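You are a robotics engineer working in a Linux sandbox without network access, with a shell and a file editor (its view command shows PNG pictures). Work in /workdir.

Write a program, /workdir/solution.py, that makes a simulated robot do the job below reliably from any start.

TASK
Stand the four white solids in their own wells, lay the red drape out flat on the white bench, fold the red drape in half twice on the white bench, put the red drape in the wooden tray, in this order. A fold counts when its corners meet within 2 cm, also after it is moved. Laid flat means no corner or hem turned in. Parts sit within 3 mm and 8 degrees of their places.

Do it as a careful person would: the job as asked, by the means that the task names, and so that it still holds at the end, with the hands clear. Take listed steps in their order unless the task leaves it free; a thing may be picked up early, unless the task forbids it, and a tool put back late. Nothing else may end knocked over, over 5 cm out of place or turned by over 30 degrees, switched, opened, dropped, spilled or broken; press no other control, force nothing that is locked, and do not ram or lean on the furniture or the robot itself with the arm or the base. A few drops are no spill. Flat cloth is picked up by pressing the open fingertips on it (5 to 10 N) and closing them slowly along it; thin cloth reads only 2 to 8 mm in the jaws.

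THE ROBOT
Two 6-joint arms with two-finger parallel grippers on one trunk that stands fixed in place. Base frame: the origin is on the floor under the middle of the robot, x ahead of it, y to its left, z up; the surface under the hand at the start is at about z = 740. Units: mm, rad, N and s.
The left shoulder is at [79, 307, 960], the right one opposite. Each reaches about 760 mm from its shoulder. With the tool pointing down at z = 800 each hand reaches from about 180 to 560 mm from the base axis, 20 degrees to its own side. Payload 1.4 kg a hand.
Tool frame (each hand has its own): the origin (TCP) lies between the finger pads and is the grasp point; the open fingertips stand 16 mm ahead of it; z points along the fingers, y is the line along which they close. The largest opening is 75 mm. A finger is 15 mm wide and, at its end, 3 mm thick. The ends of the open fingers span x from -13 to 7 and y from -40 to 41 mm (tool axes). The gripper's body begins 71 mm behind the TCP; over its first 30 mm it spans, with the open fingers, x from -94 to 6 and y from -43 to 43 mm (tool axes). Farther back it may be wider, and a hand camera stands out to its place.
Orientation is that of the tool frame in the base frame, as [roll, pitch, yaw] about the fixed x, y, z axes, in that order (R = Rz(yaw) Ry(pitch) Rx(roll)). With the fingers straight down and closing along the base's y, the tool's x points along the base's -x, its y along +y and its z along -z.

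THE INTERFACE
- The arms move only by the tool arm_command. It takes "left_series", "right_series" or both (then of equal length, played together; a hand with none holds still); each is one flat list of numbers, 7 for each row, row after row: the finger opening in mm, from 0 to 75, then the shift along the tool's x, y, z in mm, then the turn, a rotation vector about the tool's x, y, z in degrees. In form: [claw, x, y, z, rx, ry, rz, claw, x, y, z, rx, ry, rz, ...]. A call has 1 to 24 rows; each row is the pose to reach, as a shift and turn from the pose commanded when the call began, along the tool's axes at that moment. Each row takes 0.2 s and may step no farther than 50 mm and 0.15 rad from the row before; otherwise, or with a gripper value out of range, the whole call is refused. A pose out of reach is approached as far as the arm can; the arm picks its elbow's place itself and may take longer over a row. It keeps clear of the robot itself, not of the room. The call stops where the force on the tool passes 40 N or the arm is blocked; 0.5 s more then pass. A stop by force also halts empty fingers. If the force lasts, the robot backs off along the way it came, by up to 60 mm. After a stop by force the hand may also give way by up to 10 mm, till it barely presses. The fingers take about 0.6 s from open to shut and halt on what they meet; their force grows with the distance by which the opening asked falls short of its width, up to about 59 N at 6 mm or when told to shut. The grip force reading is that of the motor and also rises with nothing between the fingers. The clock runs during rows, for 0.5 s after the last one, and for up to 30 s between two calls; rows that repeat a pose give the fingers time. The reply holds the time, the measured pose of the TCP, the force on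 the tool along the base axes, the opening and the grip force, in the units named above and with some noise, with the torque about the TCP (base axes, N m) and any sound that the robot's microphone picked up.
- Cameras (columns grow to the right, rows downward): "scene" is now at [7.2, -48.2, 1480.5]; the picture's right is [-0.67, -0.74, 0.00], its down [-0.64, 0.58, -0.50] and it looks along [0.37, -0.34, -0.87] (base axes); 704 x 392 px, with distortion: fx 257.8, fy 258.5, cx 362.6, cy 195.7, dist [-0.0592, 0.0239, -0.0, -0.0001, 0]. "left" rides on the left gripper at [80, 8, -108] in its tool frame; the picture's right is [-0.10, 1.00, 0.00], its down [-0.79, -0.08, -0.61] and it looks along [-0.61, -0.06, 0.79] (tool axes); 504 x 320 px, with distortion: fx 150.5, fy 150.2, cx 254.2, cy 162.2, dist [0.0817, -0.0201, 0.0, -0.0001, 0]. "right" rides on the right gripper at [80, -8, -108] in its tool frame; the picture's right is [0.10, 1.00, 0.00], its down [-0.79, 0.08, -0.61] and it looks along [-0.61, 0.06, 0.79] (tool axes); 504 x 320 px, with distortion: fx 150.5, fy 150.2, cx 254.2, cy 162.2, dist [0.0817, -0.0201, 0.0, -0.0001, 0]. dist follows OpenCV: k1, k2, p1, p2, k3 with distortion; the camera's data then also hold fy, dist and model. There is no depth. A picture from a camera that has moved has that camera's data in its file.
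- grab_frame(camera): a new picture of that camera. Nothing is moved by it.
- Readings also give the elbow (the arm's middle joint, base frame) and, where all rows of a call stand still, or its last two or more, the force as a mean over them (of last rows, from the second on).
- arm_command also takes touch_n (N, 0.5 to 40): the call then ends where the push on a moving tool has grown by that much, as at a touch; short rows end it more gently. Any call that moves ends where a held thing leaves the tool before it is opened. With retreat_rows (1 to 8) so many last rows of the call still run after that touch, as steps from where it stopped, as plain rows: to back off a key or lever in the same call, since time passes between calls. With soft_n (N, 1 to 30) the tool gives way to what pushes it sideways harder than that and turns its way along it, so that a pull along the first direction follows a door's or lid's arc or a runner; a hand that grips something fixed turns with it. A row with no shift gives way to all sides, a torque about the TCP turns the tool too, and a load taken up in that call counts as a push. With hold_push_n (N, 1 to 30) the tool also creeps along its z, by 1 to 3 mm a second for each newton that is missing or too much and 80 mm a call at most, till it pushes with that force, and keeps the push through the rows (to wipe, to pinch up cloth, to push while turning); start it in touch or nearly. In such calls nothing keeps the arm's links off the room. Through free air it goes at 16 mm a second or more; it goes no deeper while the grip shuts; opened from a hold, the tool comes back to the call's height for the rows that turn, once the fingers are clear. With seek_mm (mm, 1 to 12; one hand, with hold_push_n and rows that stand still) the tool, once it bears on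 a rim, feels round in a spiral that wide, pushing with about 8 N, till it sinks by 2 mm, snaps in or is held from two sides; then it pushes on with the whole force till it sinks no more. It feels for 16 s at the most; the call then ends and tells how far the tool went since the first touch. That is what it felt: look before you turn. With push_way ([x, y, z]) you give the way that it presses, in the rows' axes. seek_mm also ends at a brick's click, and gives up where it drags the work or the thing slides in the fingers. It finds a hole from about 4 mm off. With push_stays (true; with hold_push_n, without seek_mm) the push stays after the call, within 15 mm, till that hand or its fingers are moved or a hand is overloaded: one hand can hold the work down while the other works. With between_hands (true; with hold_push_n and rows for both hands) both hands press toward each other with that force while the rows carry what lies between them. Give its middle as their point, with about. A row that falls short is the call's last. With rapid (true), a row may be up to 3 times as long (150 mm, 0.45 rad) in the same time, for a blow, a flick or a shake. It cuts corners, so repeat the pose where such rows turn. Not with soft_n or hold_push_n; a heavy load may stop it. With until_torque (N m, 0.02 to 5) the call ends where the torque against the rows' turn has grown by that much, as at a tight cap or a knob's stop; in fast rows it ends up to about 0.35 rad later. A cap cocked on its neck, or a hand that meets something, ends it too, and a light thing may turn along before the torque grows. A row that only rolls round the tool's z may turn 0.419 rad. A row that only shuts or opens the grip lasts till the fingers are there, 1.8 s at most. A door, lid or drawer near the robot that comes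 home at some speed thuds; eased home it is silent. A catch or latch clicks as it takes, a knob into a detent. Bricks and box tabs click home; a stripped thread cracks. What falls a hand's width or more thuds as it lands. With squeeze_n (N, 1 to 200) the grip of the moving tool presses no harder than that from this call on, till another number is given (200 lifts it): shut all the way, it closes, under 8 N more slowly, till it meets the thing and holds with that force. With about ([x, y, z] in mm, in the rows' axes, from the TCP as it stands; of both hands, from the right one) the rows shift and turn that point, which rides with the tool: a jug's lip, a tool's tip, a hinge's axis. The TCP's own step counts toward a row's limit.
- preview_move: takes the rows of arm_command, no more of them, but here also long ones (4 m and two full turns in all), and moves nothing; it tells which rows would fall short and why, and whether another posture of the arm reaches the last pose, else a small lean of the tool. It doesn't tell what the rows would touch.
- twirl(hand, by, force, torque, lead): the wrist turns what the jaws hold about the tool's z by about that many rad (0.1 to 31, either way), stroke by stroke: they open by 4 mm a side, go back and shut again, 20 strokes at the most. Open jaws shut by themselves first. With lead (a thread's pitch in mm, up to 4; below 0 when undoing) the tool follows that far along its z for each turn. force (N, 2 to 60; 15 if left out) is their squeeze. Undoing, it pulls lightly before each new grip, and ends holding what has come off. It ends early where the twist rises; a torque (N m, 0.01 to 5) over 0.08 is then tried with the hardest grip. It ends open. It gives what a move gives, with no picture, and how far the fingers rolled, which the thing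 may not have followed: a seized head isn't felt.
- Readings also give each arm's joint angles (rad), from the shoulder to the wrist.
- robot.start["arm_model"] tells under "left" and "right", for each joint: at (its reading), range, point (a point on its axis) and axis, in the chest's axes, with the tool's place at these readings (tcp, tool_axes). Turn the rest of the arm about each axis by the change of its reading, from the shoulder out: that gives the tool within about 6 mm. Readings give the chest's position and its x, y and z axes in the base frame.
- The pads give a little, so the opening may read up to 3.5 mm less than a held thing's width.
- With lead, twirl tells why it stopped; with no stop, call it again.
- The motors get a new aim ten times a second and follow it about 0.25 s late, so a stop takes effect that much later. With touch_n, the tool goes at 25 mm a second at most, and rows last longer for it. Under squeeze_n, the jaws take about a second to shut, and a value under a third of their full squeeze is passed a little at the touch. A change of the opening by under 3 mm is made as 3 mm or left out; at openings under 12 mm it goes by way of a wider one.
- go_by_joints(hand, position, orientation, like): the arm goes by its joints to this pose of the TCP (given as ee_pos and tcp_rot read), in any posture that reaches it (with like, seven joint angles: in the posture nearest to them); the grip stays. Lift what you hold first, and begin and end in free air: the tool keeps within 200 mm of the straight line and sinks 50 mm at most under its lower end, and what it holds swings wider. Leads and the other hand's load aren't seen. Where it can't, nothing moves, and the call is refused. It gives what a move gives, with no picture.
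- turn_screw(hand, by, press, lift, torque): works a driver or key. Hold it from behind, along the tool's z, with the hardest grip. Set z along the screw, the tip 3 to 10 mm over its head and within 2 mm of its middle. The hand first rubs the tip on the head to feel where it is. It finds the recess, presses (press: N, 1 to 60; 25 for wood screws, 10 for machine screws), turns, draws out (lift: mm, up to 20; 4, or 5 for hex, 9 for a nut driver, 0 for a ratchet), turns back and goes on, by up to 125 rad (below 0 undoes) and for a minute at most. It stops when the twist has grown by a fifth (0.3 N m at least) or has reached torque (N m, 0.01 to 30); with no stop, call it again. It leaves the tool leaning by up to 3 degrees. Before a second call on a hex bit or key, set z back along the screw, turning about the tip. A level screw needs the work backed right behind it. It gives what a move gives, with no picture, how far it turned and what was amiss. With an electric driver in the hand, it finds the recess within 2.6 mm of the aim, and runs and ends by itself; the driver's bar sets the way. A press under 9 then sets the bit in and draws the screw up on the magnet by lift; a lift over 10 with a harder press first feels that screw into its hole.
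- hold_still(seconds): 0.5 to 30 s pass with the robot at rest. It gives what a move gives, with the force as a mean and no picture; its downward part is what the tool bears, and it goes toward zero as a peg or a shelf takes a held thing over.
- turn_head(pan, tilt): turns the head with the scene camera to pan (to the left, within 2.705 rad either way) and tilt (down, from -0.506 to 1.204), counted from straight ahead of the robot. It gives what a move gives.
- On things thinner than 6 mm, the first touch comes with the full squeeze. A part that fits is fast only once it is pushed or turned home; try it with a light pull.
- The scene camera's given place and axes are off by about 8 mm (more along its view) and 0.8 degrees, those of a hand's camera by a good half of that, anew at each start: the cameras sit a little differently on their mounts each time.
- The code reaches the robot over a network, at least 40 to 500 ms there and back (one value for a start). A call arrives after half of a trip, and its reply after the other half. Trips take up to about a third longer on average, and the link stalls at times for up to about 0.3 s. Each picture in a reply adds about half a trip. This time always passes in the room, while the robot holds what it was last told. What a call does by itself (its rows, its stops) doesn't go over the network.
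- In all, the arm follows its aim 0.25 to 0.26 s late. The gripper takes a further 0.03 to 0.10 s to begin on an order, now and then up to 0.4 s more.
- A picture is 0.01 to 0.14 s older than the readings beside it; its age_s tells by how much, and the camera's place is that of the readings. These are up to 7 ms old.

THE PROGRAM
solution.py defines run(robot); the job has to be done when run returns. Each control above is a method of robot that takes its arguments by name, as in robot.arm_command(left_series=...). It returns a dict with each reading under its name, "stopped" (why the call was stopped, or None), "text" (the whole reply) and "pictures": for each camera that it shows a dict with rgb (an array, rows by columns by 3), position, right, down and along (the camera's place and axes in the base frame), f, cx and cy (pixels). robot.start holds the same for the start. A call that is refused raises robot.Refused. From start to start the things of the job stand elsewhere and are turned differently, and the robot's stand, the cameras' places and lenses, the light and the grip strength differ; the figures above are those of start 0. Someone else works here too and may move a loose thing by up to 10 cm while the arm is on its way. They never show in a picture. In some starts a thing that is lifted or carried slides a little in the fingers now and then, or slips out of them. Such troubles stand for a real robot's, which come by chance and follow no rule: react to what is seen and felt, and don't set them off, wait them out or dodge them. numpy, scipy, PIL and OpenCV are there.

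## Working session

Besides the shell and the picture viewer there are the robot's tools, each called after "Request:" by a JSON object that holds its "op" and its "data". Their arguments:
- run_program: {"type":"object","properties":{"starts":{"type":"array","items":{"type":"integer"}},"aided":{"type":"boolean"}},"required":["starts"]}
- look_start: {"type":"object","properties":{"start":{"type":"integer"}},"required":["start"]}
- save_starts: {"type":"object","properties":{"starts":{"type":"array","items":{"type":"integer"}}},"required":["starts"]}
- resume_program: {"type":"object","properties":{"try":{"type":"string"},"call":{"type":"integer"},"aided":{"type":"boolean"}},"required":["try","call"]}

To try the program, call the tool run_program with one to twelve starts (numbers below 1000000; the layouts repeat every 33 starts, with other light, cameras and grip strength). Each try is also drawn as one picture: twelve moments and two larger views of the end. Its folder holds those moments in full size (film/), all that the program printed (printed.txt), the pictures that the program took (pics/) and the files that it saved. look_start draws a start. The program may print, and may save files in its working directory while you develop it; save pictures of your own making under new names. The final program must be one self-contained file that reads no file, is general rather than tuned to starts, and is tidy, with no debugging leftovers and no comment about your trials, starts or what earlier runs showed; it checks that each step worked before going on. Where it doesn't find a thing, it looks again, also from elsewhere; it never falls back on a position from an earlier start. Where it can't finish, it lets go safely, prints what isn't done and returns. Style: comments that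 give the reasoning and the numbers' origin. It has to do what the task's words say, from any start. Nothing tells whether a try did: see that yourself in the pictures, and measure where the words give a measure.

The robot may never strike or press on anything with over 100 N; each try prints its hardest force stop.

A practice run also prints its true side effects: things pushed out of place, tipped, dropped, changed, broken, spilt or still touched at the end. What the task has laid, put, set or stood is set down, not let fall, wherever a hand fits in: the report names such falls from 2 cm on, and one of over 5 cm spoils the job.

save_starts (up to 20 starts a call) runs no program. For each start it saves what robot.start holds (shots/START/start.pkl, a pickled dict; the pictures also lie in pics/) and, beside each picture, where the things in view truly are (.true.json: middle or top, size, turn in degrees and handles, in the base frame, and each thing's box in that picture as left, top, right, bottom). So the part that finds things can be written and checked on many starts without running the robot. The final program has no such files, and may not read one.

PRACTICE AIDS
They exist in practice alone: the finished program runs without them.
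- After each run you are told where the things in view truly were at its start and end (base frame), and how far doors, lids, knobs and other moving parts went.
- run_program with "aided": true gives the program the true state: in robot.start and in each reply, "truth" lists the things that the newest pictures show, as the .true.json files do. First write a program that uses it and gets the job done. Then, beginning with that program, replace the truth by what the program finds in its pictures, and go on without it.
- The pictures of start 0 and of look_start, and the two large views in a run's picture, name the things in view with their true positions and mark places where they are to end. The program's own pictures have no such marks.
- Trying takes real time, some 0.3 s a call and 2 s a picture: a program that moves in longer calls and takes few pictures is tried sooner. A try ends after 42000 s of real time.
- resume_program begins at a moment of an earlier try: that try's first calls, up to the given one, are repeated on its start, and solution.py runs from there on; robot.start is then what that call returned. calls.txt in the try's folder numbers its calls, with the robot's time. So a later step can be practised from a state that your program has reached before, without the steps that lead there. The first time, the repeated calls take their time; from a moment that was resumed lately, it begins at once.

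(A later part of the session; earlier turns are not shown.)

```bash
cd /workdir && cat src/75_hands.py
```

```text
# -------------------------------------------------------- handling the drape

FINGERTIP = np.array([0.0, 0.0, TIP])
TIP_HALF = 7.0  # half the length of a fingertip's end
PRESS = 7.0  # N
FIRM = 10.0  # N; with less, the wrist's friction can keep one of two open fingers off the cloth
LIGHT = 4.0  # N; this gathers only the top layer
EMPTY = 0.6  # shut fingers read 0 mm, with one layer between them 1.4 mm or more


class Pinch:
    """Where the two fingertips come down: the inner one on the cloth, where it stays, and the
    outer one on the bench beside it, from where it shoves the edge against the other."""

    span = 58.0
    tipped = 0.033  # rad; the outer finger stands 2 mm lower, so that no edge gets under it
    drift = 0.5     # the share of the span by which the hand moves as it shuts
    rise = 0.0      # the height of the point midway between the fingertips

    def __init__(self, inner, way, merit=0.0, span=None):
        self.inner, self.way, self.merit, self.span = at_height(inner, BENCH_Z), way, merit, span or self.span
        self.p, self.outer = self.inner - self.span / 2 * way, self.inner - self.span * way
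        self.yaw = heading(way) + np.pi / 2


class Pleat(Pinch):
    """A pinch with both fingertips on the cloth.

    The cloth keeps the crease of a pinch, so that an edge stays turned in after it.
    A pleat, though, can be drawn flat again by the fingers that made it.
    """

    span, tipped = 56.0, 0.0
    drift = 0.35   # a hand that is ahead of its fingers rocks onto the inner one
    margin = 16.0  # from the hems to the outer fingertip, which may land 8 mm off
    depth = span + margin


class CornerPleat(Pleat):
    """A short pleat, for a corner that juts out of a heap by little."""

    span, margin = 48.0, 10.0


class DiagonalPleat(Pleat):
    """A pleat across a corner; two of them are opened by pulling the corners apart."""

    span, margin = 58.0, 28.0


class Toe(DiagonalPleat):
    """The fingers of such a pleat when it is open again; only the outer one bears on the cloth."""

    tipped, drift = 0.12, 0.0
    rise = DiagonalPleat.span / 2 * np.sin(tipped)


class MiddlePleat(Pleat):
    """A pleat that both fingers gather alike, so that its ridge forms midway."""

    span, drift = 50.0, 0.0


class Scoop(Pinch):
    """Slanted fingers, of which the outer one slides under an edge that stands up, 2 mm over the bench."""

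    span, tipped = 40.0, 0.55
    rise = 2 + span / 2 * np.sin(tipped)


class Dab(Pinch):
    """Shut fingertips that only press on the cloth."""

    span, tipped = 0.0, 0.0


class Spread(Dab):
    """Open fingertips that only press on the cloth."""

    span = 74.0


def dabs(place, way):
    """Ways to press shut fingertips on a place."""
    return [Dab(place, rz(turn) @ way) for turn in np.arange(4) * np.pi / 4]


def diagonal_pleat(corner, hems, kind=DiagonalPleat):
    """A pleat whose crest cuts a corner off, given the ways of the two hems from there."""
    way = unit(hems[0] + hems[1])
    return kind(corner + (kind.margin + kind.span) * way, way)


def hem_ways(left, right):
    """The ways of the two hems from either end of a third, as seen from outside the cloth."""
    along = unit(right - left)
    return [(way, np.cross(UP, along)) for way in (along, -along)]


def middle_pleats(left, right, margins=(Pleat.margin, Pleat.margin), kind=MiddlePleat):
    """Pleats at both ends of a line along which the drape is to be lifted."""
    along = unit(right - left)
    away = np.cross(UP, along)
    return [kind(end + margin * way + kind.span / 2 * away, away)
            for end, way, margin in zip((left, right), (along, -along), margins)]


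def tip_pinches(point, hems, across):
    """Ways to pinch a tip of the cloth; it hangs best from fingers that close across the lifted edge."""
    middle = unit(hems[0] + hems[1])
    # From here on the cloth is wide enough for a fingertip that is a few millimetres off.
    base = point + min(14 / norm(np.cross(middle, hems[0])), 30) * middle
    ways = [rz(np.radians(skew)) @ middle for skew in range(-45, 46, 15)]
    return [Pinch(base + 30 * way, way, 0.2 * way @ across) for way in ways]


def corner_pleats(point, hems, across, deeper=0.0):
    """Ways to pleat a true corner, so far from its tip that the cloth's weight opens the crease again."""
    lifted, side = sorted(hems, key=lambda hem: hem @ across)
    outer = point + Pleat.margin * lifted + CornerPleat.margin * side
    return [CornerPleat(outer + (deeper + CornerPleat.span) * way, way, way @ side - 0.6)
            for way in (unit(side + share * lifted) for share in (0.0, 0.25, 0.55, 1.0))]


class Grip:
    """A way for an arm to stand on a pinch."""

    def __init__(self, arm, pinch, yaw, lean):
        self.arm, self.pinch, self.yaw, self.lean = arm, pinch, yaw, lean
        self.R = turn_matrix(pinch.tipped * np.cross(pinch.way, UP)) @ tool_turn(yaw, lean)
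        self.facing = np.sign(self.R[:, 1] @ pinch.way)  # which of the fingers is the inner one
        self.merit = pinch.merit - 0.3 * lean ** 2
        self.q = arm.joints(*self.pose())

    def turns_into(self, other):
        """Whether the hand gets from this grip to another with the same finger inside, by the short way round."""
        return (self.arm, self.facing) == (other.arm, other.facing) and abs(self.yaw - other.yaw) < 2.2

    def pose(self, height=0.0, shut=False):
        """The tool's pose with the lowest corners of its fingertips so high over the bench."""
        lowest = FINGERTIP - [TIP_HALF * np.clip(8 * self.R[2, 0], -1, 1), 0, 0]
        middle = self.pinch.p + shut * self.pinch.drift * self.pinch.span * self.pinch.way - self.R @ FINGERTIP
        return at_height(middle, BENCH_Z + self.pinch.rise + height - self.R[2] @ lowest), self.R


def resampled(points, count):
    """So many points at even steps along a broken line, its first point left out."""
    return spread_over(points, count, np.cumsum(np.append(0, norm(np.diff(points, axis=0)) + 1e-6)))


def give_way(wishes, tilts, obstacles=()):
    """Tilt hands about their fingertips ({arm: (place, turn)}) no more than reach, obstacles and each other demand.

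    The search begins at tilts, a rotation vector for each hand. Gives the new
    tilts, the joint angles by hand, and by how much the worst margin falls short.
    """
    def poses(x):
        turns = [turn_matrix(tilt) @ R for tilt, (_, R) in zip(x.reshape(-1, 3), wishes.values())]
        return {arm: (tip - R @ FINGERTIP, R) for R, (arm, (tip, _)) in zip(turns, wishes.items())}

    def joints(x):
        return {arm.hand: arm.joints(*pose) for arm, pose in poses(x).items()}

    def lacks(x):
        margins = [arm.leeways(*pose) - 0.1 for arm, pose in poses(x).items()]
        for p, R in poses(x).values():
            balls = OPEN_HAND[BEHIND_FINGERS]
            margins += [[(thing.gap(p + balls[:, :3] @ R.T) - balls[:, 3] - 12).min() / 100] for thing in obstacles]
        if len(wishes) == 2:
            margins.append([(arms_gap(**joints(x)) - ARMS_APART) / 150])
        return np.maximum(-np.concatenate(margins), 0)

    def residuals(x):
        # A twist about the vertical wrinkles the cloth more than a tilt does.
        return np.concatenate([x * np.tile([1, 1, 1.5], len(wishes)), 0.7 * (x - tilts), 15 * lacks(x)])

    if tilts.any() or lacks(tilts).any():
        tilts = least_squares(lambda x: residuals(x - 1), tilts + 1, diff_step=2e-3, ftol=1e-2, xtol=1e-3,
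                              x_scale=0.1, max_nfev=25).x.round(3) - 1
    return tilts, joints(tilts), lacks(tilts).max()


def tilted(toward, degrees):
    """The turn that takes the top of an upright hand that way."""
    return turn_matrix(np.radians(degrees) * np.cross(UP, toward))


def openings(grips):
    return {grip.arm: grip.pinch.span for grip in grips}


def fingertips(pose):
    return pose[0] + pose[1] @ FINGERTIP


class Hands:
    """Pinching, carrying and releasing cloth."""

    def __init__(self, cell):
        self.cell = cell
        self.held = {}     # the grip of each arm that holds cloth
        self.bearing = {}  # the turn that is wished for its hand
        self.tilt = {}     # and how that has given way

    def obstacles(self, tray):
        """What the hands must keep clear of; of the tray, only its walls."""
        walls = [TRAY_WALL.at(tray.place(136 * level(side)), tray.R @ rz(side)) for side in np.arange(4) * np.pi / 2]
        return walls + [thing for thing in self.cell.obstacles(but=SHEET) if thing is not self.cell.tray]

    def grips(self, arm, pinches, tray=None):
        """The grips of an arm on any of the pinches that are within its reach, the best first."""
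        grips, obstacles, balls = [], self.obstacles(tray or self.cell.tray), hand_balls(pinches[0].span)
        balls = balls[balls[:, 2] < 0]  # the fingertips are meant to touch the bench
        pinches = [pinch for pinch in pinches if min(
            thing.gap(np.linspace(pinch.outer, pinch.inner, 4) + 6 * UP).min() for thing in obstacles) > 15]
        for pinch, flip in itertools.product(pinches, (0, np.pi)):
            azimuth = heading(pinch.p - arm.shoulder)
            for lean in LEANS:
                grip = Grip(arm, pinch, azimuth + wrap(pinch.yaw + flip - azimuth), lean)
                ease = self.cell.ease(arm, *grip.pose(), balls, obstacles)
                grip.merit += min(ease, 0.45) - 0.03 * abs(grip.yaw - azimuth)
                grips += [grip] * bool(ease > 0.05)
        return sorted(grips, key=lambda grip: -grip.merit)

    def pair(self, for_left, for_right, suits=bool, tray=None):
        """The best grips of both hands, on their choices of pinches, that keep the arms apart, or None."""
        lefts = list(filter(suits, self.grips(self.cell.left, for_left, tray)))
        pairs = itertools.product(lefts, lefts and filter(suits, self.grips(self.cell.right, for_right, tray)))
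        for pair in sorted(pairs, key=lambda pair: -pair[0].merit - pair[1].merit)[:8000]:
            if (arms_gap(pair[0].q, pair[1].q) > ARMS_APART
                    and arms_gap(*(grip.arm.joints(*grip.pose(LIFT)) for grip in pair)) > ARMS_APART):
                return pair
        return None

    def toes(self, ends):
        """The fingers on the ends of a hem that has been set down."""
        return [[diagonal_pleat(end, hems, Toe)] for end, hems in zip(ends, hem_ways(*ends))]

    def hem_pair(self, pleats, goals):
        """Grips on the ends of a hem with which it can be set down again at goals, or None."""
        landings = [grip for arm, toes in zip(self.cell.arms, self.toes(goals)) for grip in self.grips(arm, toes)]
        return self.pair(*zip(pleats), lambda grip: any(grip.turns_into(landing) for landing in landings))

    def hover(self, grips):
        self.cell.travel_all({grip.arm: grip.pose(LIFT) for grip in grips}, claw=openings(grips), rest=0)
        self.cell.play({grip.arm: grip.arm.line(*grip.pose(40), 20) for grip in grips})

    def approach(self, grips, outline):
        """Bring the hands over their pinches, and see that the drape still lies as in outline."""
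        cell = self.cell
        self.hover(grips)
        views = [cell.look(grip.arm) for grip in grips]
        shares = [outline.agreement(view, grip.pinch.p) for grip, view in zip(grips, views)]
        for grip, view in zip(grips, views): show(view, [], "over" + grip.arm.hand[0], [outline.points[::3], [grip.pinch.inner, grip.pinch.outer]], 1)  # dev
        for grip, share in zip(grips, shares): print("   agreement %.2f" % share, grip.arm.hand, grip.pinch.inner[:2], np.degrees([grip.yaw, grip.lean]).round(), "%.2f" % grip.merit, type(grip.pinch).__name__)  # dev
        if min(shares) < 0.75:
            # Glare can hide the cloth's colour from a hand's camera, so the head has the last word.
            view = cell.glance()
            if min(outline.agreement(view, grip.pinch.p) for grip in grips) < 0.88:
                raise Moved("the drape no longer lies where it was seen")
            self.hover(grips)

    def press(self, grips, force, within=np.inf):
        """Set the fingertips down, within so many mm along the line on which they close, and press them on.

        Under the push the cloth goes along with them, so it is the first touch that counts.
        """
        cell, arms = self.cell, [grip.arm for grip in grips]
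        cell.play({grip.arm: grip.arm.line(*grip.pose(30), 20, rows=3) for grip in grips}, claw=openings(grips))
        cell.settle(arms, tries=2)
        # A push that begins in the air would swing the soft hand aside.
        cell.play({grip.arm: grip.arm.line(*grip.pose(-1), 5) for grip in grips}, rest=1)
        if any(arm.pose[0][2] > arm.goal[0][2] + 18 for arm in arms):
            raise Moved("a finger has landed on something")
        print("   touch", *[arm.pose[0] - arm.goal[0] for arm in arms])  # dev
        for _ in range(4):
            misses = {grip: (grip.pinch.p - fingertips(grip.arm.pose)) @ grip.pinch.way for grip in grips}
            if within < 99: print("   misses", np.array(list(misses.values())))  # dev
            aims = {grip.arm: grip.arm.goal[0] + 0.7 * miss * grip.pinch.way
                    for grip, miss in misses.items() if abs(miss) > within}
            if not aims:
                break
            cell.play({arm: arm.line(arm.goal[0] + 8 * UP, rows=2) + [arm.joints(aim + 20 * UP, arm.goal[1])] * 2
                       for arm, aim in aims.items()}, rest=0)
            cell.play({arm: arm.line(aim, step=5) for arm, aim in aims.items()}, rest=1)
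        cell.play({arm: arm.line(arm.goal[0] + UP, rows=3) for arm in arms}, push=-force * UP)
        for grip in grips:
            self.bearing[grip.arm], self.tilt[grip.arm] = grip.R, np.zeros(3)

    def pinch(self, grips, force):
        """Press the open fingertips down, close them slowly and lift them a little.

        It takes the force only to start the pleat; at the end it would draw in more cloth than was meant.
        """
        cell, arms = self.cell, [grip.arm for grip in grips]
        self.press(grips, force)
        for arm in arms: print("   pressed", arm.hand, arm.pose[0] - arm.goal[0], arm.force)  # dev
        self.held.update({grip.arm: grip for grip in grips})
        cell.play({grip.arm: grip.arm.line(*grip.pose(shut=True), rows=10) for grip in grips},
                  push=-0.65 * force * UP, claw=0.0)
        for arm in arms: print("   shut", arm.hand, arm.pose[0] - arm.goal[0], arm.force)  # dev
        cell.play({grip.arm: grip.arm.line(*grip.pose(15, shut=True), 7) for grip in grips})
        print("   widths", [arm.width for arm in arms], "call", SPY[0].calls)  # dev

    def scoop(self, grips, far):
        """Set the fingers down, advance them so far and shut them."""
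        cell, arms = self.cell, [grip.arm for grip in grips]
        cell.play({grip.arm: grip.arm.line(*grip.pose(25), 20, rows=2) for grip in grips}, claw=openings(grips))
        cell.settle(arms, tries=2)
        cell.play({grip.arm: grip.arm.line(*grip.pose(), 6) for grip in grips}, rest=0)
        cell.play({grip.arm: grip.arm.line(grip.arm.goal[0] + far * grip.pinch.way, step=6) for grip in grips})
        print("   scoop", *[g.arm.pose[0] - g.arm.goal[0] for g in grips]); trace(cell, "under", look=cell.right)  # dev
        cell.stay(arms, 6, claw=0.0)
        for grip in grips:
            self.held[grip.arm], self.bearing[grip.arm], self.tilt[grip.arm] = grip, grip.R, np.zeros(3)
        if any(arm.width < EMPTY for arm in arms):
            raise Moved("the fingers got no cloth")

    def course(self, ways, vectors, step):
        """Joint rows that take the fingertips along broken lines ({arm: points}) while the hands turn by rotation vectors.

        Cloth doesn't mind a twist, so the hands give way as far as the arms need it. Also gives
        how they have given way in the end, and by how much each row falls short of its margins.
        """
        lines = [[fingertips(arm.goal), *points] for arm, points in ways.items()]
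        count = int(max(*150 * norm(list(vectors.values())),
                        *(norm(np.diff(line, axis=0)).sum() for line in lines)) / step) + 1
        tilts, rows, lacks = np.concatenate([self.tilt[arm] for arm in ways]), [], []
        for t, *places in zip(np.arange(1, count + 1) / count, *(resampled(line, count) for line in lines)):
            near = [thing for thing in self.cell.obstacles(but=SHEET) if thing.gap(np.array(places)).min() < 180]
            tilts, joints, lack = give_way({arm: (p, turn_matrix(t * vectors[arm]) @ self.bearing[arm])
                                            for arm, p in zip(ways, places)}, tilts, near)
            rows.append(joints)
            lacks.append(lack)
        return rows, tilts.reshape(-1, 3), lacks

    def carry(self, ways, turn=np.eye(3), step=25.0, **options):
        """Take the fingertips along broken lines while the hands turn by a matrix, or by one each."""
        vectors = {arm: turn_vector(turn[arm] if isinstance(turn, dict) else turn) for arm in ways}
        rows, tilts, lacks = self.course(ways, vectors, step)
        if max(lacks) > 0.02 or abs(tilts).max() > 0.5: print("   lack %.2f" % max(lacks), np.degrees(tilts).round().ravel())  # dev
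        if max(lacks) > 0.2:
            raise Failed("the hands cannot carry the drape that way")
        for arm, tilt in zip(ways, tilts):
            self.tilt[arm], self.bearing[arm] = tilt, turn_matrix(vectors[arm]) @ self.bearing[arm]
        self.cell.play({arm: [row[arm.hand] for row in rows] for arm in ways}, **options)
        if any(arm.claw == 0 and arm.width < EMPTY for arm in self.held):
            raise Failed("the drape has slipped from the fingers")

    def can_hold(self, ways):
        """Whether the hands, borne as they are, get along these ways with ease."""
        _, tilts, lacks = self.course(ways, {arm: np.zeros(3) for arm in ways}, 25.0)
        return max(lacks) < 0.03 and norm(tilts).max() < 1.4

    def slide_plan(self, start, end, turn):
        """The best grips at both ends of a slide, during which the hand turns."""
        plans = []
        for arm, way in itertools.product(self.cell.arms, np.arange(4) * np.pi / 4):
            ends = [self.grips(arm, [Spread(p + Spread.span / 2 * level(yaw), level(yaw))])
                    for p, yaw in ((start, way), (end, way + turn))]
            plans += [(a.merit + b.merit, a, b) for a, b in itertools.product(*ends) if abs(b.yaw - a.yaw - turn) < 1]
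        if not plans:
            raise Failed("no hand can slide the folded drape there")
        return max(plans, key=first)[1:]

    def slide(self, outline, start, end, turn):
        """Press two spread fingertips on the folded drape and take it along the bench."""
        start, end = self.slide_plan(start, end, turn)
        self.approach([start], outline)
        self.press([start], 4)
        count = int(max(norm(end.pinch.p - start.pinch.p) / 12, abs(end.yaw - start.yaw) / 0.08)) + 2
        knots = spread_over([(grip.yaw, grip.lean, *grip.pinch.p) for grip in (start, end)], count)
        rows = [Grip(start.arm, Dab(p, level(yaw + np.pi / 2)), yaw, lean).q for yaw, lean, *p in knots]
        self.cell.play({start.arm: rows}, push=-3 * UP)
        print("   slid", start.arm.pose[0] - start.arm.goal[0], start.arm.force, np.degrees(turn_vector(start.arm.pose[1] @ start.arm.goal[1].T)))  # dev
        self.cell.move(start.arm, start.arm.goal[0] + LIFT * UP, step=12, rest=0)

    @property
    def span(self):
        """How far the fingertips of the two hands are apart."""
        return norm(fingertips(self.cell.left.pose) - fingertips(self.cell.right.pose))

    def raise_both(self, height, rest=2):
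        self.carry({arm: [fingertips(arm.goal) + height * UP] for arm in self.cell.arms}, step=16, rest=rest)

    def tauten(self, left, right):
        """Press on two places along one thread and pull them apart. Across the threads, a pull would ruck the cloth up."""
        cell, along = self.cell, unit(left - right)
        grips, outward = self.pair(dabs(left, along), dabs(right, along)), dict(zip(cell.arms, (along, -along)))
        if grips:
            self.hover(grips)
            self.press(grips, 6.0)
            was = self.span  # dev
            cell.play({arm: arm.line(arm.goal[0] + 12 * way, rows=5) for arm, way in outward.items()},
                      push={arm: 6.0 * (0.5 * way - UP) for arm, way in outward.items()})
            print("   pulled %.0f" % (self.span - was), *[(arm.pose[0] - arm.goal[0]) for arm in cell.arms])  # dev
            self.ease_off(outward)

    def ease_off(self, outward):
        """End a pull ({arm: its way}) and rise; hands that rose while pulling would snatch the cloth along."""
        self.cell.play({arm: arm.line(arm.goal[0] - 4 * way, rows=2) for arm, way in outward.items()}, push=-3 * UP, rest=0)
        self.cell.play({arm: arm.line(arm.goal[0] + LIFT * UP, step=15) for arm in outward}, rest=0)

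    def abreast(self, frame, span, *stations):
        """Ways for both hands, span apart, through stations (x, z) of a frame."""
        return {arm: [frame.place(np.array([x, side * span / 2, z])) for x, z in stations]
                for arm, side in zip(self.cell.arms, (1, -1))}

    def landing(self, ends):
        """The grips in which the hands that hold a hem leave its ends at these places."""
        grips = self.pair(*self.toes(ends), lambda grip: self.held[grip.arm].turns_into(grip))
        if not grips:
            raise Failed("the hem cannot be set down there")
        return grips

    def turns_to(self, bearings):
        return {arm: R @ self.bearing[arm].T for arm, R in bearings.items()}

    def set_down(self, grips, span):
        """Bring the pleated corners down from the far side, press on their flaps and draw them apart.

        The fingers land pointing outward while they close in a little, which splays the flaps out.
        """
        cell, inner = self.cell, np.array([grip.pinch.inner for grip in grips])
        along = unit(inner[0] - inner[1])
        frame = SHEET.at(inner.mean(0), rz(heading(along) - np.pi / 2))
        splayed = {grip.arm: tilted(grip.pinch.way, 35) @ grip.R for grip in grips}
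        self.carry(self.abreast(frame, span, (62, 52)), self.turns_to(splayed), step=20, rest=0)
        self.carry(self.abreast(frame, span, (42, 34)), step=12, rest=0)
        self.carry(self.abreast(frame, span - 20, (40, 8)), step=8, rest=0)
        self.held, outward = {}, dict(zip(cell.arms, (along, -along)))
        pushes = {grip.arm: -PRESS * (UP + 0.4 * grip.pinch.way) for grip in grips}

        def slide(apart, station, **options):
            places = self.abreast(frame, apart, station)
            return {grip.arm: grip.arm.line(places[grip.arm][0] - grip.R @ FINGERTIP, grip.R, **options) for grip in grips}

        cell.play(slide(span - 20, (36, -1), step=25))
        cell.stay(cell.arms, 2, push=-PRESS * UP, rest=0)
        trace(cell, "set", frame, False)  # dev
        cell.play(slide(span, (0, -1), step=9), push=pushes, rest=0)
        cell.play(slide(span + 14, (-20, Toe.rise - 1), rows=9), Toe.span, pushes, rest=0)
        trace(cell, "opened", frame, False)  # dev
        was = norm(cell.left.pose[0] - cell.right.pose[0])  # dev
        cell.play({arm: arm.line(arm.goal[0] + 8 * way, rows=3) for arm, way in outward.items()},
                  push={arm: PRESS * (0.5 * way - UP) for arm, way in outward.items()})
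        print("   tauten %.0f" % (norm(cell.left.pose[0] - cell.right.pose[0]) - was), *[(arm.pose[0] - arm.goal[0], arm.force) for arm in cell.arms])  # dev
        self.ease_off(outward)

    def release(self, toward, opening=50.0, comb=()):
        """Open toward one side only, so that the finger that bears on the cloth doesn't drag it, and rise.

        The pinched hem stands up between the fingers and would topple back. To comb it flat,
        the fingertips first pass points that are given from where they are, with heights over the bench.
        """
        opened, ways, middle = {}, {}, np.mean([arm.goal[0] for arm in self.held], 0)
        for arm in self.held:
            p, R = arm.goal
            out = opening / 2 * R[:, 1] * np.sign(R[:, 1] @ (toward + 0.5 * unit(p - middle)))
            opened[arm] = [fingertips(arm.goal) + out + 2 * max(0.0, -out[2]) * UP]
            foot = at_height(opened[arm][0], BENCH_Z + abs(out[2]) + TIP_HALF * abs(R[2, 0]))
            ways[arm] = opened[arm] + [foot + point for point in comb]
        self.carry(opened, step=6, claw=opening)
        self.carry({arm: way + [way[-1] + LIFT * UP] for arm, way in ways.items()}, step=10 if len(comb) else 20)
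        self.held = {}

    def give_up(self, site):
        """After a mishap: lower what is still held onto the site, and get the hands clear."""
        cell = self.cell
        self.held = {arm: grip for arm, grip in self.held.items() if arm.claw == 0 and arm.width > EMPTY}
        idle = [arm for arm in cell.arms if arm not in self.held]
        try:
            if idle:
                cell.let_go(idle, Pinch.span)
                cell.park(idle)
            if self.held:
                tips = {arm: fingertips(arm.goal) for arm in self.held}
                middle = np.mean(list(tips.values()), 0)
                # Cloth that hangs is drawn out over the site; cloth that lies is left there.
                way = [at_height(middle, BENCH_Z + 20)]
                if middle[2] > CLEAR_Z:
                    way = site.place(np.array([[-60, 0, middle[2] - BENCH_Z], [130, 0, 20]]))
                self.carry({arm: tip - middle + np.array(way) for arm, tip in tips.items()}, step=20)
                self.release(site.R[:, 0])
        except Failed as trouble:
            print(f"Letting go where the hands are: {trouble}.")
            for arm in cell.arms:
                arm.claw = Pinch.span
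            cell.back_off(cell.arms)
            self.held = {}

    def stretch(self, most):
        """Draw the hands apart till the cloth between them is taut; gives their distance."""
        left, right = arms = self.cell.arms
        while True:
            ends = [fingertips(arm.goal) for arm in arms]
            asked, span = norm(ends[0] - ends[1]), self.span
            if asked - span > 18 or asked > most:
                print("   stretch %.0f %.0f" % (asked, span))  # dev
                return span
            out = 10 * unit(ends[0] - ends[1])
            self.carry({left: [ends[0] + out], right: [ends[1] - out]})
```

```bash
cd /workdir && cat src/70_see_drape.py src/80_spread.py
```

```text
# ---------------------------------------------------------- seeing the drape

CLOTH_Z = BENCH_Z + 1.5
OUTLINE_STEP = 2.0
ZOOM = 3  # outlines are traced in a picture enlarged so many times


def cloth_mask(view):
    """The drape in the enlarged picture, cut where its colour is half blended with the ground's."""
    # This mix of the colours is near zero for white, grey, wood and blue alike.
    redness = view.colour @ np.float32([1, -2, 1])
    core = cv2.morphologyEx(np.uint8(view.red & (redness > 0.05)), cv2.MORPH_OPEN, disc(1))
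    share = redness / np.maximum(cv2.dilate(cv2.blur(redness, (3, 3)), disc(2)), 0.05)
    share = np.maximum(share * cv2.dilate(core, disc(2)), cv2.erode(core, disc(1)))
    return np.uint8(cv2.resize(share, None, fx=ZOOM, fy=ZOOM, interpolation=cv2.INTER_LINEAR) > 0.5)


def fit_line(points):
    """A point on the best line, its direction from the first point on, and the scatter about it."""
    middle = points.mean(0)
    _, spread, axes = np.linalg.svd(points - middle, full_matrices=False)
    return middle, axes[0] * np.sign(axes[0] @ (points[-1] - points[0])), spread[1] / len(points) ** 0.5


def crossing(one, other):
    """Where two fitted lines meet."""
    return one[0] + one[1] * np.linalg.lstsq(np.array([one[1], -other[1]]).T, other[0] - one[0], rcond=None)[0][0]


class Tip:
    """A place where an outline juts out, with the two edges that lead away from it."""

    def __init__(self, outline, index):
        self.index = index
        runs = [outline.run(index, way * DRAPE) for way in (1, -1)]
        # The picture's blur rounds off the first few millimetres.
        lines = [fit_line(run[3:22]) for run in runs]
        _, self.hems, scatters = zip(*lines)
        self.angle = np.arccos(np.clip(np.dot(*self.hems), -1, 1))
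        self.bluntness = norm(crossing(*lines) - runs[0][0])
        self.p = crossing(*lines) if self.bluntness < 7 else runs[0][0]
        self.scatter = max(scatters)
        self.lengths = [self.smooth_length(run) for run in runs]
        inside = self.p + np.mgrid[8:41:4, 8:41:4].reshape(2, -1).T @ np.array(self.hems)
        self.roughness = np.log(sample(outline.view.grey, outline.view.project(inside)) + 0.02).std()
        doubts = [(self.angle - np.pi / 2) / 0.2, self.bluntness / 10, self.scatter / 1.0, self.roughness / 0.1,
                  60 / sum(self.lengths)]
        self.cornerness = 1 / (1 + np.square(doubts).sum() ** 2)

    @staticmethod
    def smooth_length(run):
        """How far an edge goes on without a kink."""
        ways = unit(run[10:] - run[3:-7])
        kinks = np.append((ways[7:] * ways[:-7]).sum(1) < np.cos(0.4), True)
        return (kinks.argmax() + 12) * OUTLINE_STEP


class Outline:
    """The drape's outline in a view, as points on the bench, anticlockwise."""

    def __init__(self, view):
        self.view = view
        contours = cv2.findContours(cloth_mask(view), cv2.RETR_EXTERNAL, cv2.CHAIN_APPROX_NONE)[0]
        contour = max(contours, key=cv2.contourArea, default=())
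        if len(contour) < 60 * ZOOM:
            raise Failed("the drape is not to be seen")
        points = view.on_plane((contour[:, 0] + 0.5) / ZOOM - 0.5, CLOTH_Z)
        points = np.clip(np.mean([np.roll(points, k, 0) for k in range(-2, 3)], 0), -1200, 1200)
        area = cv2.contourArea(np.float32(points[:, :2]), oriented=True)
        points, self.area = points[::1 if area > 0 else -1], abs(area)
        way = np.cumsum(norm(points - np.roll(points, 1, 0)))
        stops = np.arange(0, way[-1], OUTLINE_STEP)
        self.points = np.array([np.interp(stops, way, k, period=way[-1]) for k in points.T]).T

    def run(self, index, length):
        """The points from index on for so many mm, clockwise if that is below zero."""
        steps = np.sign(length) * np.arange(abs(length) / OUTLINE_STEP)
        return self.points[(index + steps.astype(int)) % len(self.points)]

    def tips(self):
        ahead, behind = (unit(np.roll(self.points, k, 0) - self.points) for k in (-9, 9))
        turn = np.arctan2(np.cross(ahead, behind)[:, 2], -(ahead * behind).sum(1))
        sharpest = turn >= np.max([np.roll(turn, k) for k in range(-9, 10)], 0)
        seen = sample(cv2.erode(self.view.open, disc(2)), self.view.project(self.points)) > 0
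        return [Tip(self, i) for i in np.flatnonzero(sharpest & seen & (turn > 0.45))]

    def end(self, way):
        """The tip that lies farthest that way."""
        return Tip(self, (self.points @ way).argmax())

    def lack(self, place):
        """How far a place lies outside the outline."""
        return -cv2.pointPolygonTest(np.float32(self.points[:, :2]), tuple(place[:2]), True)

    def agreement(self, view, place):
        """How well another view agrees on the cloth round a place: its overlap over the union."""
        spots = at_height(place, CLOTH_Z) + np.mgrid[-90:91:6, -90:91:6, 0:1].reshape(3, -1).T
        (was_red, was_bare), (is_red, is_bare) = (sample(np.dstack([v.red & v.open, v.bench]), v.project(spots)).T
                                                  for v in (self.view, view))
        overlap = (was_red & is_red).sum() + 1
        return overlap / (overlap + (was_red & is_bare | was_bare & is_red).sum())

    def edge(self, place, out, along):
        """How far beyond a place the edge lies that faces out, over the 50 mm that follow along it; or None."""
        normals = np.cross(unit(np.roll(self.points, -4, 0) - np.roll(self.points, 4, 0)), UP)
        bare = sample(self.view.open, self.view.project(self.points + 3 * normals)) > 0
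        beyond, aside = (self.points - place) @ out, (self.points - place) @ along
        beyond = beyond[bare & (normals @ out > 0.85) & (abs(beyond) < 30) & (abs(aside - 25) < 25)]
        return np.median(beyond) if len(beyond) > 5 else None


class Quad:
    """Four corners fitted to an outline, anticlockwise from the far left one as seen along yaw."""

    def __init__(self, outline, yaw):
        self.outline = outline
        box = cv2.boxPoints(cv2.minAreaRect(np.float32(outline.points[:, :2])))
        ways = sorted(box - box.mean(0), key=lambda way: (heading(way) - yaw) % (2 * np.pi))
        # Each corner is the point that lies farthest out between the box's two sides there.
        ends = [(outline.points[:, :2] @ (unit(way - ways[i - 1]) + unit(way - ways[i - 3]))).argmax()
                for i, way in enumerate(ways)]
        runs = [outline.run(a, max(30, (b - a) % len(outline.points)) * OUTLINE_STEP)
                for a, b in zip(ends, np.roll(ends, -1))]
        # The sides' ends are left out, so that a corner that is turned in is found where it belongs.
        self.corners = np.array([crossing(*(fit_line(run[len(run) // 9:len(run) * 2 // 5])
                                            for run in (runs[i - 1][::-1], runs[i]))) for i in range(4)])
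        sides = np.roll(self.corners, -1, 0) - self.corners
        self.p, self.lengths, self.out = self.corners.mean(0), norm(sides), np.cross(unit(sides), UP)
        self.middles = self.corners + sides / 2
        self.blunt = np.array([outline.lack(corner) for corner in self.corners])
        self.waves = np.array([abs((run[len(run) // 9:-len(run) // 9] - corner) @ out).max()
                               for run, corner, out in zip(runs, self.corners, self.out)])
        print("   quad", self.p[:2], "len", self.lengths, "blunt", self.blunt, "waves", self.waves, "area %.3f" % (outline.area / DRAPE ** 2))  # dev
# ------------------------------------------------------- spreading the drape

LAYS = 26     # in all; most heaps lie flat after two to five
BLUNT = 11.0  # blur alone rounds a corner off by up to so much
CORNER = 0.3  # from this cornerness on, a tip is taken for one of the drape's own corners
HANG = DRAPE - 28          # how much of the drape hangs from a pinched edge
PLEATED_HANG = DRAPE - 48  # and from a pleated hem
DEEP = 120.0  # so much cloth beyond a grip weighs enough to open its crease in the next lay


def near_hem(sheet):
    """The left and the right end of the side of a prism that faces the robot."""
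    return sheet.place(sheet.corners[1:3])


def is_spread(quad):
    """Whether all four hems lie out, whatever the corners look like."""
    return quad.outline.area > 0.82 * DRAPE ** 2 and abs(quad.lengths - DRAPE).max() < 50 and quad.waves.max() < 35


def flaw(quad):
    """How far the drape is from flat; above 1, a ridge or a corner would spoil the folds.

    Slack along the sides hides where their middle is. The other two hems can be pulled taut.
    """
    slack, diagonals = DRAPE - quad.lengths, norm(quad.corners[:2] - quad.corners[2:])
    return max(*slack / [16, 30, 16, 30], np.ptp(diagonals) / 30, quad.blunt.max() / BLUNT, quad.waves.max() / 12)


class Edge:
    """A stretch of the outline, anticlockwise from one tip to another."""

    def __init__(self, outline, a, b):
        self.tips, self.span, way = (a, b), norm(b.p - a.p), unit(b.p - a.p)
        self.across = np.cross(UP, way)
        points = outline.run(a.index, (b.index - a.index) % len(outline.points) * OUTLINE_STEP)
        self.share = len(points) / len(outline.points)
        self.bulge, self.hollow = ((a.p - points) @ self.across).max(), ((points - a.p) @ self.across).max()

    @property
    def likeness(self):
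        """How much it looks like a whole hem, from 0 to about 1."""
        straight = 1 / (1 + (self.bulge / 20) ** 2 + (self.hollow / 40) ** 2)
        return np.prod([tip.cornerness + 0.2 for tip in self.tips]) * straight * (1 - abs(1 - self.span / DRAPE)) ** 2

    @property
    def is_hem(self):
        """A hem that is rolled in is shorter than this, and a fold between two corners bulges."""
        return (-45 < self.span - DRAPE < 13 and self.bulge < 22 and self.hollow < 15
                and max(tip.cornerness for tip in self.tips) > CORNER)


class Spreading:
    """The second step: from a heap to a flat square.

    Two tips of the outline are lifted, pulled apart and drawn over the bench, till a whole
    hem trails out. Then the drape is lifted by that hem and laid again.
    """

    def __init__(self, hands):
        self.cell, self.hands, self.site = hands.cell, hands, None
        self.lays = 0        # how many have been begun
        self.by_hem = 0      # how often on end it has been laid by a hem
        self.last_held = []  # where the hands let go
        self.missed = []     # where they have got no hold since then
        self.folded = False  # whether folds that went wrong are to be undone

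    def run(self):
        cell, hands, tolerance = self.cell, self.hands, 1.0
        while True:
            view, site = cell.glance(), self.site
            self.site = clear_site(cell, site)
            quad = Quad(Outline(view if self.site is site else cell.glance()), self.site.yaw)
            drape("spread"); keep(cell, site=(self.site.p, self.site.R), by_hem=self.by_hem); show(quad.outline.view, [], "spread", [quad.outline.points])  # dev
            self.folded &= quad.outline.area < 0.54 * DRAPE ** 2 and np.median(quad.waves) < 12
            if is_spread(quad): print("   flaw %.2f" % flaw(quad), norm(quad.corners[:2] - quad.corners[2:])); sides("spread")  # dev
            if is_spread(quad) and flaw(quad) < tolerance:
                return self.tauten_hems(quad)
            # The head's camera may see it a little small, however well it lies.
            tolerance = min(1.5, tolerance + 0.1 * is_spread(quad))
            self.lays += 1
            if self.lays > LAYS:
                raise Failed("the drape would not lie flat")
            try:
                self.lay_anew(quad)
            except Failed as trouble:
                print(f"Taking the drape anew: {trouble}.")
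                hands.give_up(self.site)

    def lay_anew(self, quad):
        grips, turn, by_hem = self.choose(quad)
        self.missed += [grip.pinch.inner for grip in grips]
        self.take(grips, quad.outline)
        self.by_hem = by_hem * (self.by_hem + 1)
        if by_hem:
            self.lay_by_hem()
        elif len(grips) == 2:
            self.lay(turn)
        else:
            self.trail(*grips)
        self.missed = []
        self.last_held = [at_height(fingertips(grip.arm.goal), BENCH_Z) for grip in grips] * (len(grips) == 2)

    def tauten_hems(self, quad):
        """Pull the wrinkles out of the two hems that the first fold lays on each other."""
        for side, ends in (3, [0, 3]), (1, [1, 2]):
            if quad.lengths[side] < DRAPE - 3:
                self.hands.tauten(*(corner - 22 * (quad.out[side] + quad.out[other])
                                    for corner, other in zip(quad.corners[ends], (0, 2))))

    def landing(self):
        """Where the ends of a hem are set down: on the site's near side, or as little beyond as both hands need."""
        places = (near_hem(self.site) + shift * self.site.R[:, 0] for shift in range(0, 61, 10))
        return next((ends for ends in places if self.hands.pair(*self.hands.toes(ends))), near_hem(self.site))

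    def promise(self, tip):
        """A factor that makes a tip the less worth trying, the more often it has been tried in vain."""
        return 0.3 ** sum(norm(tip.p - p) < 60 for p in self.missed)

    def edges(self, outline):
        """Edges with their merits, the one that is likeliest to be a hem first."""
        edges = []
        for a, b in itertools.permutations(outline.tips(), 2):
            edge = Edge(outline, a, b)
            merit = edge.likeness * self.promise(a) * self.promise(b) * self.cell.chance.uniform(0.7, 1)
            # The same grips would only give the same shape again.
            if self.last_held and cdist([a.p, b.p], self.last_held).min(1).max() < 70:
                merit *= 0.1 + 0.5 * a.cornerness * b.cornerness
            edges += [(merit, edge)] * bool(edge.span > 170 and edge.share < 0.55)
        return sorted(edges, key=first, reverse=True)

    def turn(self, left, right):
        """The turn that lines two places up with the site."""
        return wrap(self.site.yaw + np.pi / 2 - heading(left - right))

    def tip_grips(self, left, right, across):
        return self.hands.pair(*((corner_pleats if CORNER < tip.cornerness or self.folded else tip_pinches)(
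            tip.p, tip.hems, across) for tip in (left, right)))

    def heap_grips(self, outline):
        """Grips on a heap's front; a gathered square keeps its hems round the outside, so that is about one hem."""
        back, leftward = self.cell.bench.R.T[:2]
        left = outline.end(leftward - back)
        for forward in 0.35, 0.8, 1.6:
            right = outline.end(-leftward - forward * back)
            pinches = [pinch for pinch in tip_pinches(right.p, (back, leftward), 2 * back) if outline.lack(pinch.inner) < -10]
            if pinches:
                yield self.hands.pair(corner_pleats(left.p, left.hems, back, 12.0), pinches), self.turn(left.p, right.p), False

    def choose(self, quad):
        """The grips for the next lay, the turn that lines them up with the site, and whether they hold a hem."""
        for grips, turn, by_hem in self.choices(quad):
            if grips and abs(turn) < 1.9:
                return grips, turn, by_hem
        raise Failed("no part of the drape is within reach")

    def choices(self, quad):
        hands, outline, edges = self.hands, quad.outline, self.edges(quad.outline)[:12]
        if outline.area < 0.38 * DRAPE ** 2 and len(self.missed) < 4 and not self.last_held:
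            yield from self.heap_grips(outline)
        if is_spread(quad) and len(self.missed) < 4:
            near = quad.corners[1:3]
            if self.by_hem < 3 and quad.blunt.max() < BLUNT:
                tips = near + np.maximum(quad.blunt[1:3, None], 0) * unit(quad.p - near)
                yield hands.hem_pair([diagonal_pleat(*end) for end in zip(tips, hem_ways(*near))], self.landing()), self.turn(*near), True
            # The bench only brushes out the corners that are turned under, so the drape is laid on its other face.
            yield hands.pair(*zip(middle_pleats(*near + DEEP * unit(quad.corners[[0, 3]] - near)))), self.turn(*near), False
        if self.by_hem < 2 and not self.folded:
            for a, b in (edge.tips for _, edge in edges if edge.is_hem and self.promise(edge.tips[0]) > 0.1):
                pleats = [diagonal_pleat(tip.p, hems) for tip, hems in zip((a, b), hem_ways(a.p, b.p))]
                yield hands.hem_pair(pleats, self.landing()), self.turn(a.p, b.p), True
        best = 0.0, None, 0.0
        for merit, edge in edges:
            for left, right in itertools.permutations(edge.tips):
                turn = self.turn(left.p, right.p)
                grips = merit > best[0] and abs(turn) < 1.9 and self.tip_grips(left, right, edge.across)
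                if grips:
                    # Fingers that close along the lifted edge curl the hems beside it.
                    share = np.prod([0.3 + 0.7 * (grip.pinch.way @ edge.across) ** 4 for grip in grips])
                    print("  pair %.3f %.2f" % (merit, share), [(t.p[:2].round().tolist(), round(float(t.cornerness), 2), is_corner(t.p)) for t in (left, right)])  # dev
                    best = max(best, (merit * share * (1 - 0.15 * turn ** 2), grips, turn), key=first)
        yield *best[1:], False
        for tip in sorted(outline.tips(), reverse=True,
                          key=lambda tip: self.promise(tip) * (tip.cornerness + self.cell.chance.uniform(0, 0.5))):
            yield hands.grips(self.cell.nearest_arm(tip.p), tip_pinches(tip.p, tip.hems, np.zeros(3)))[:1], 0.0, False

    def take(self, grips, outline):
        """Pinch; a hand that gets nothing tries again farther in, as a raised tip looks farther out than it is."""
        hands = self.hands
        hands.approach(grips, outline)
        force = LIGHT if self.folded else FIRM
        hands.pinch(grips, force)
        for grip in grips:
            if grip.arm.width < EMPTY:
                deeper = type(grip.pinch)(grip.pinch.inner + 15 * grip.pinch.way, grip.pinch.way)
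                hands.pinch([Grip(grip.arm, deeper, grip.yaw, grip.lean)], force + 2)
                if grip.arm.width < EMPTY:
                    raise Moved("the fingers got no cloth")

    def hang(self):
        """How far the drape hangs down from the fingers, as the head sees it."""
        view, drops = self.cell.look(), np.arange(0, HANG + 10, 8)
        left, right = (fingertips(arm.pose) for arm in self.cell.arms)
        spots = left + np.outer(np.linspace(-0.2, 1.2, 21), right - left) - drops[:, None, None] * UP
        show(view, [], "hang", [spots.reshape(-1, 3)[::3]], 1)  # dev
        return drops[sample(np.uint8(view.red), view.project(spots)).any(1)].max(initial=210)

    def lay(self, turn):
        """Lift the drape clear, pull it taut and draw it away over the bench, so that its free corners come to lie near."""
        hands, site = self.hands, self.site
        hands.raise_both(120, rest=0)
        hands.carry(hands.abreast(site, hands.span, (-40, HANG + 45)), rz(turn), step=35)
        span = hands.stretch(560)
        hang = self.hang()
        print("   hangs", hang); trace(self.cell, "hangs", site, False)  # dev
        hands.carry(hands.abreast(site, span, (-190, hang + 22)), rest=4)
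        # A way that is longer than the drape drags it a little, which brushes its corners out.
        span, end = min(span, DRAPE), min(hang - 130, HALF - 15)
        while end > 130 and not hands.can_hold(hands.abreast(site, span, (end, 45))):
            end -= 20
        hands.carry(hands.abreast(site, span, (-140, hang - 20), (end - 15, 45), (end, 25)), step=28)
        hands.release(site.R[:, 0])

    def lay_by_hem(self):
        """The same toward the robot, so that it lands with the same face up and the pleats can be opened again."""
        hands, site = self.hands, self.site
        grips = hands.landing(self.landing())
        # The cloth hangs flat from fingers that close square to it and point along its diagonals.
        hanging = {grip.arm: tilted(side * site.R[:, 1], 45) @ rz(side * np.pi / 4) @ grip.R
                   for grip, side in zip(grips, (1, -1))}
        hands.raise_both(120, rest=0)
        hands.carry(hands.abreast(site, hands.span, (40, PLEATED_HANG + 45)), hands.turns_to(hanging), step=35)
        span = hands.stretch(520)
        x = self.run_up(span)
        hands.carry(hands.abreast(site, span, (x, PLEATED_HANG + 22), (x, PLEATED_HANG)), rest=4)
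        trace(self.cell, "hang", site, False)  # dev
        hands.set_down(grips, span)

    def run_up(self, span):
        """How far out on the site a hem can be held up; the longer the way back, the tauter the drape lands."""
        cell, site = self.cell, self.site
        for x in range(310, 210, -20):
            sheet = site.at(site.place((x - HALF) * level(0)))
            corners = sheet.place(sheet.corners)
            # The lower hem hangs some 15 mm narrower on either side than it lies.
            room = min(cell.edge_gap(corners).min() + 25, cell.wall_gap(corners, 0) + 5, room_round(sheet, [cell.holder]) + 5)
            print("   run up", x, "room %.0f" % room)  # dev
            if room > 0 and self.hands.can_hold(self.hands.abreast(site, span, (x, PLEATED_HANG + 22))):
                return x
        return 210

    def trail(self, grip):
        """With one hand, string the drape out across the site, where both hands get at it."""
        side = -SIDE[grip.arm.hand]
        way = self.site.place(np.array([[0, -60 * side, HANG], [0, 170 * side, 20]]))
        self.hands.carry({grip.arm: [fingertips(grip.arm.goal) + 200 * UP, *way]}, step=20)
        self.hands.release(side * self.site.R[:, 1])
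```

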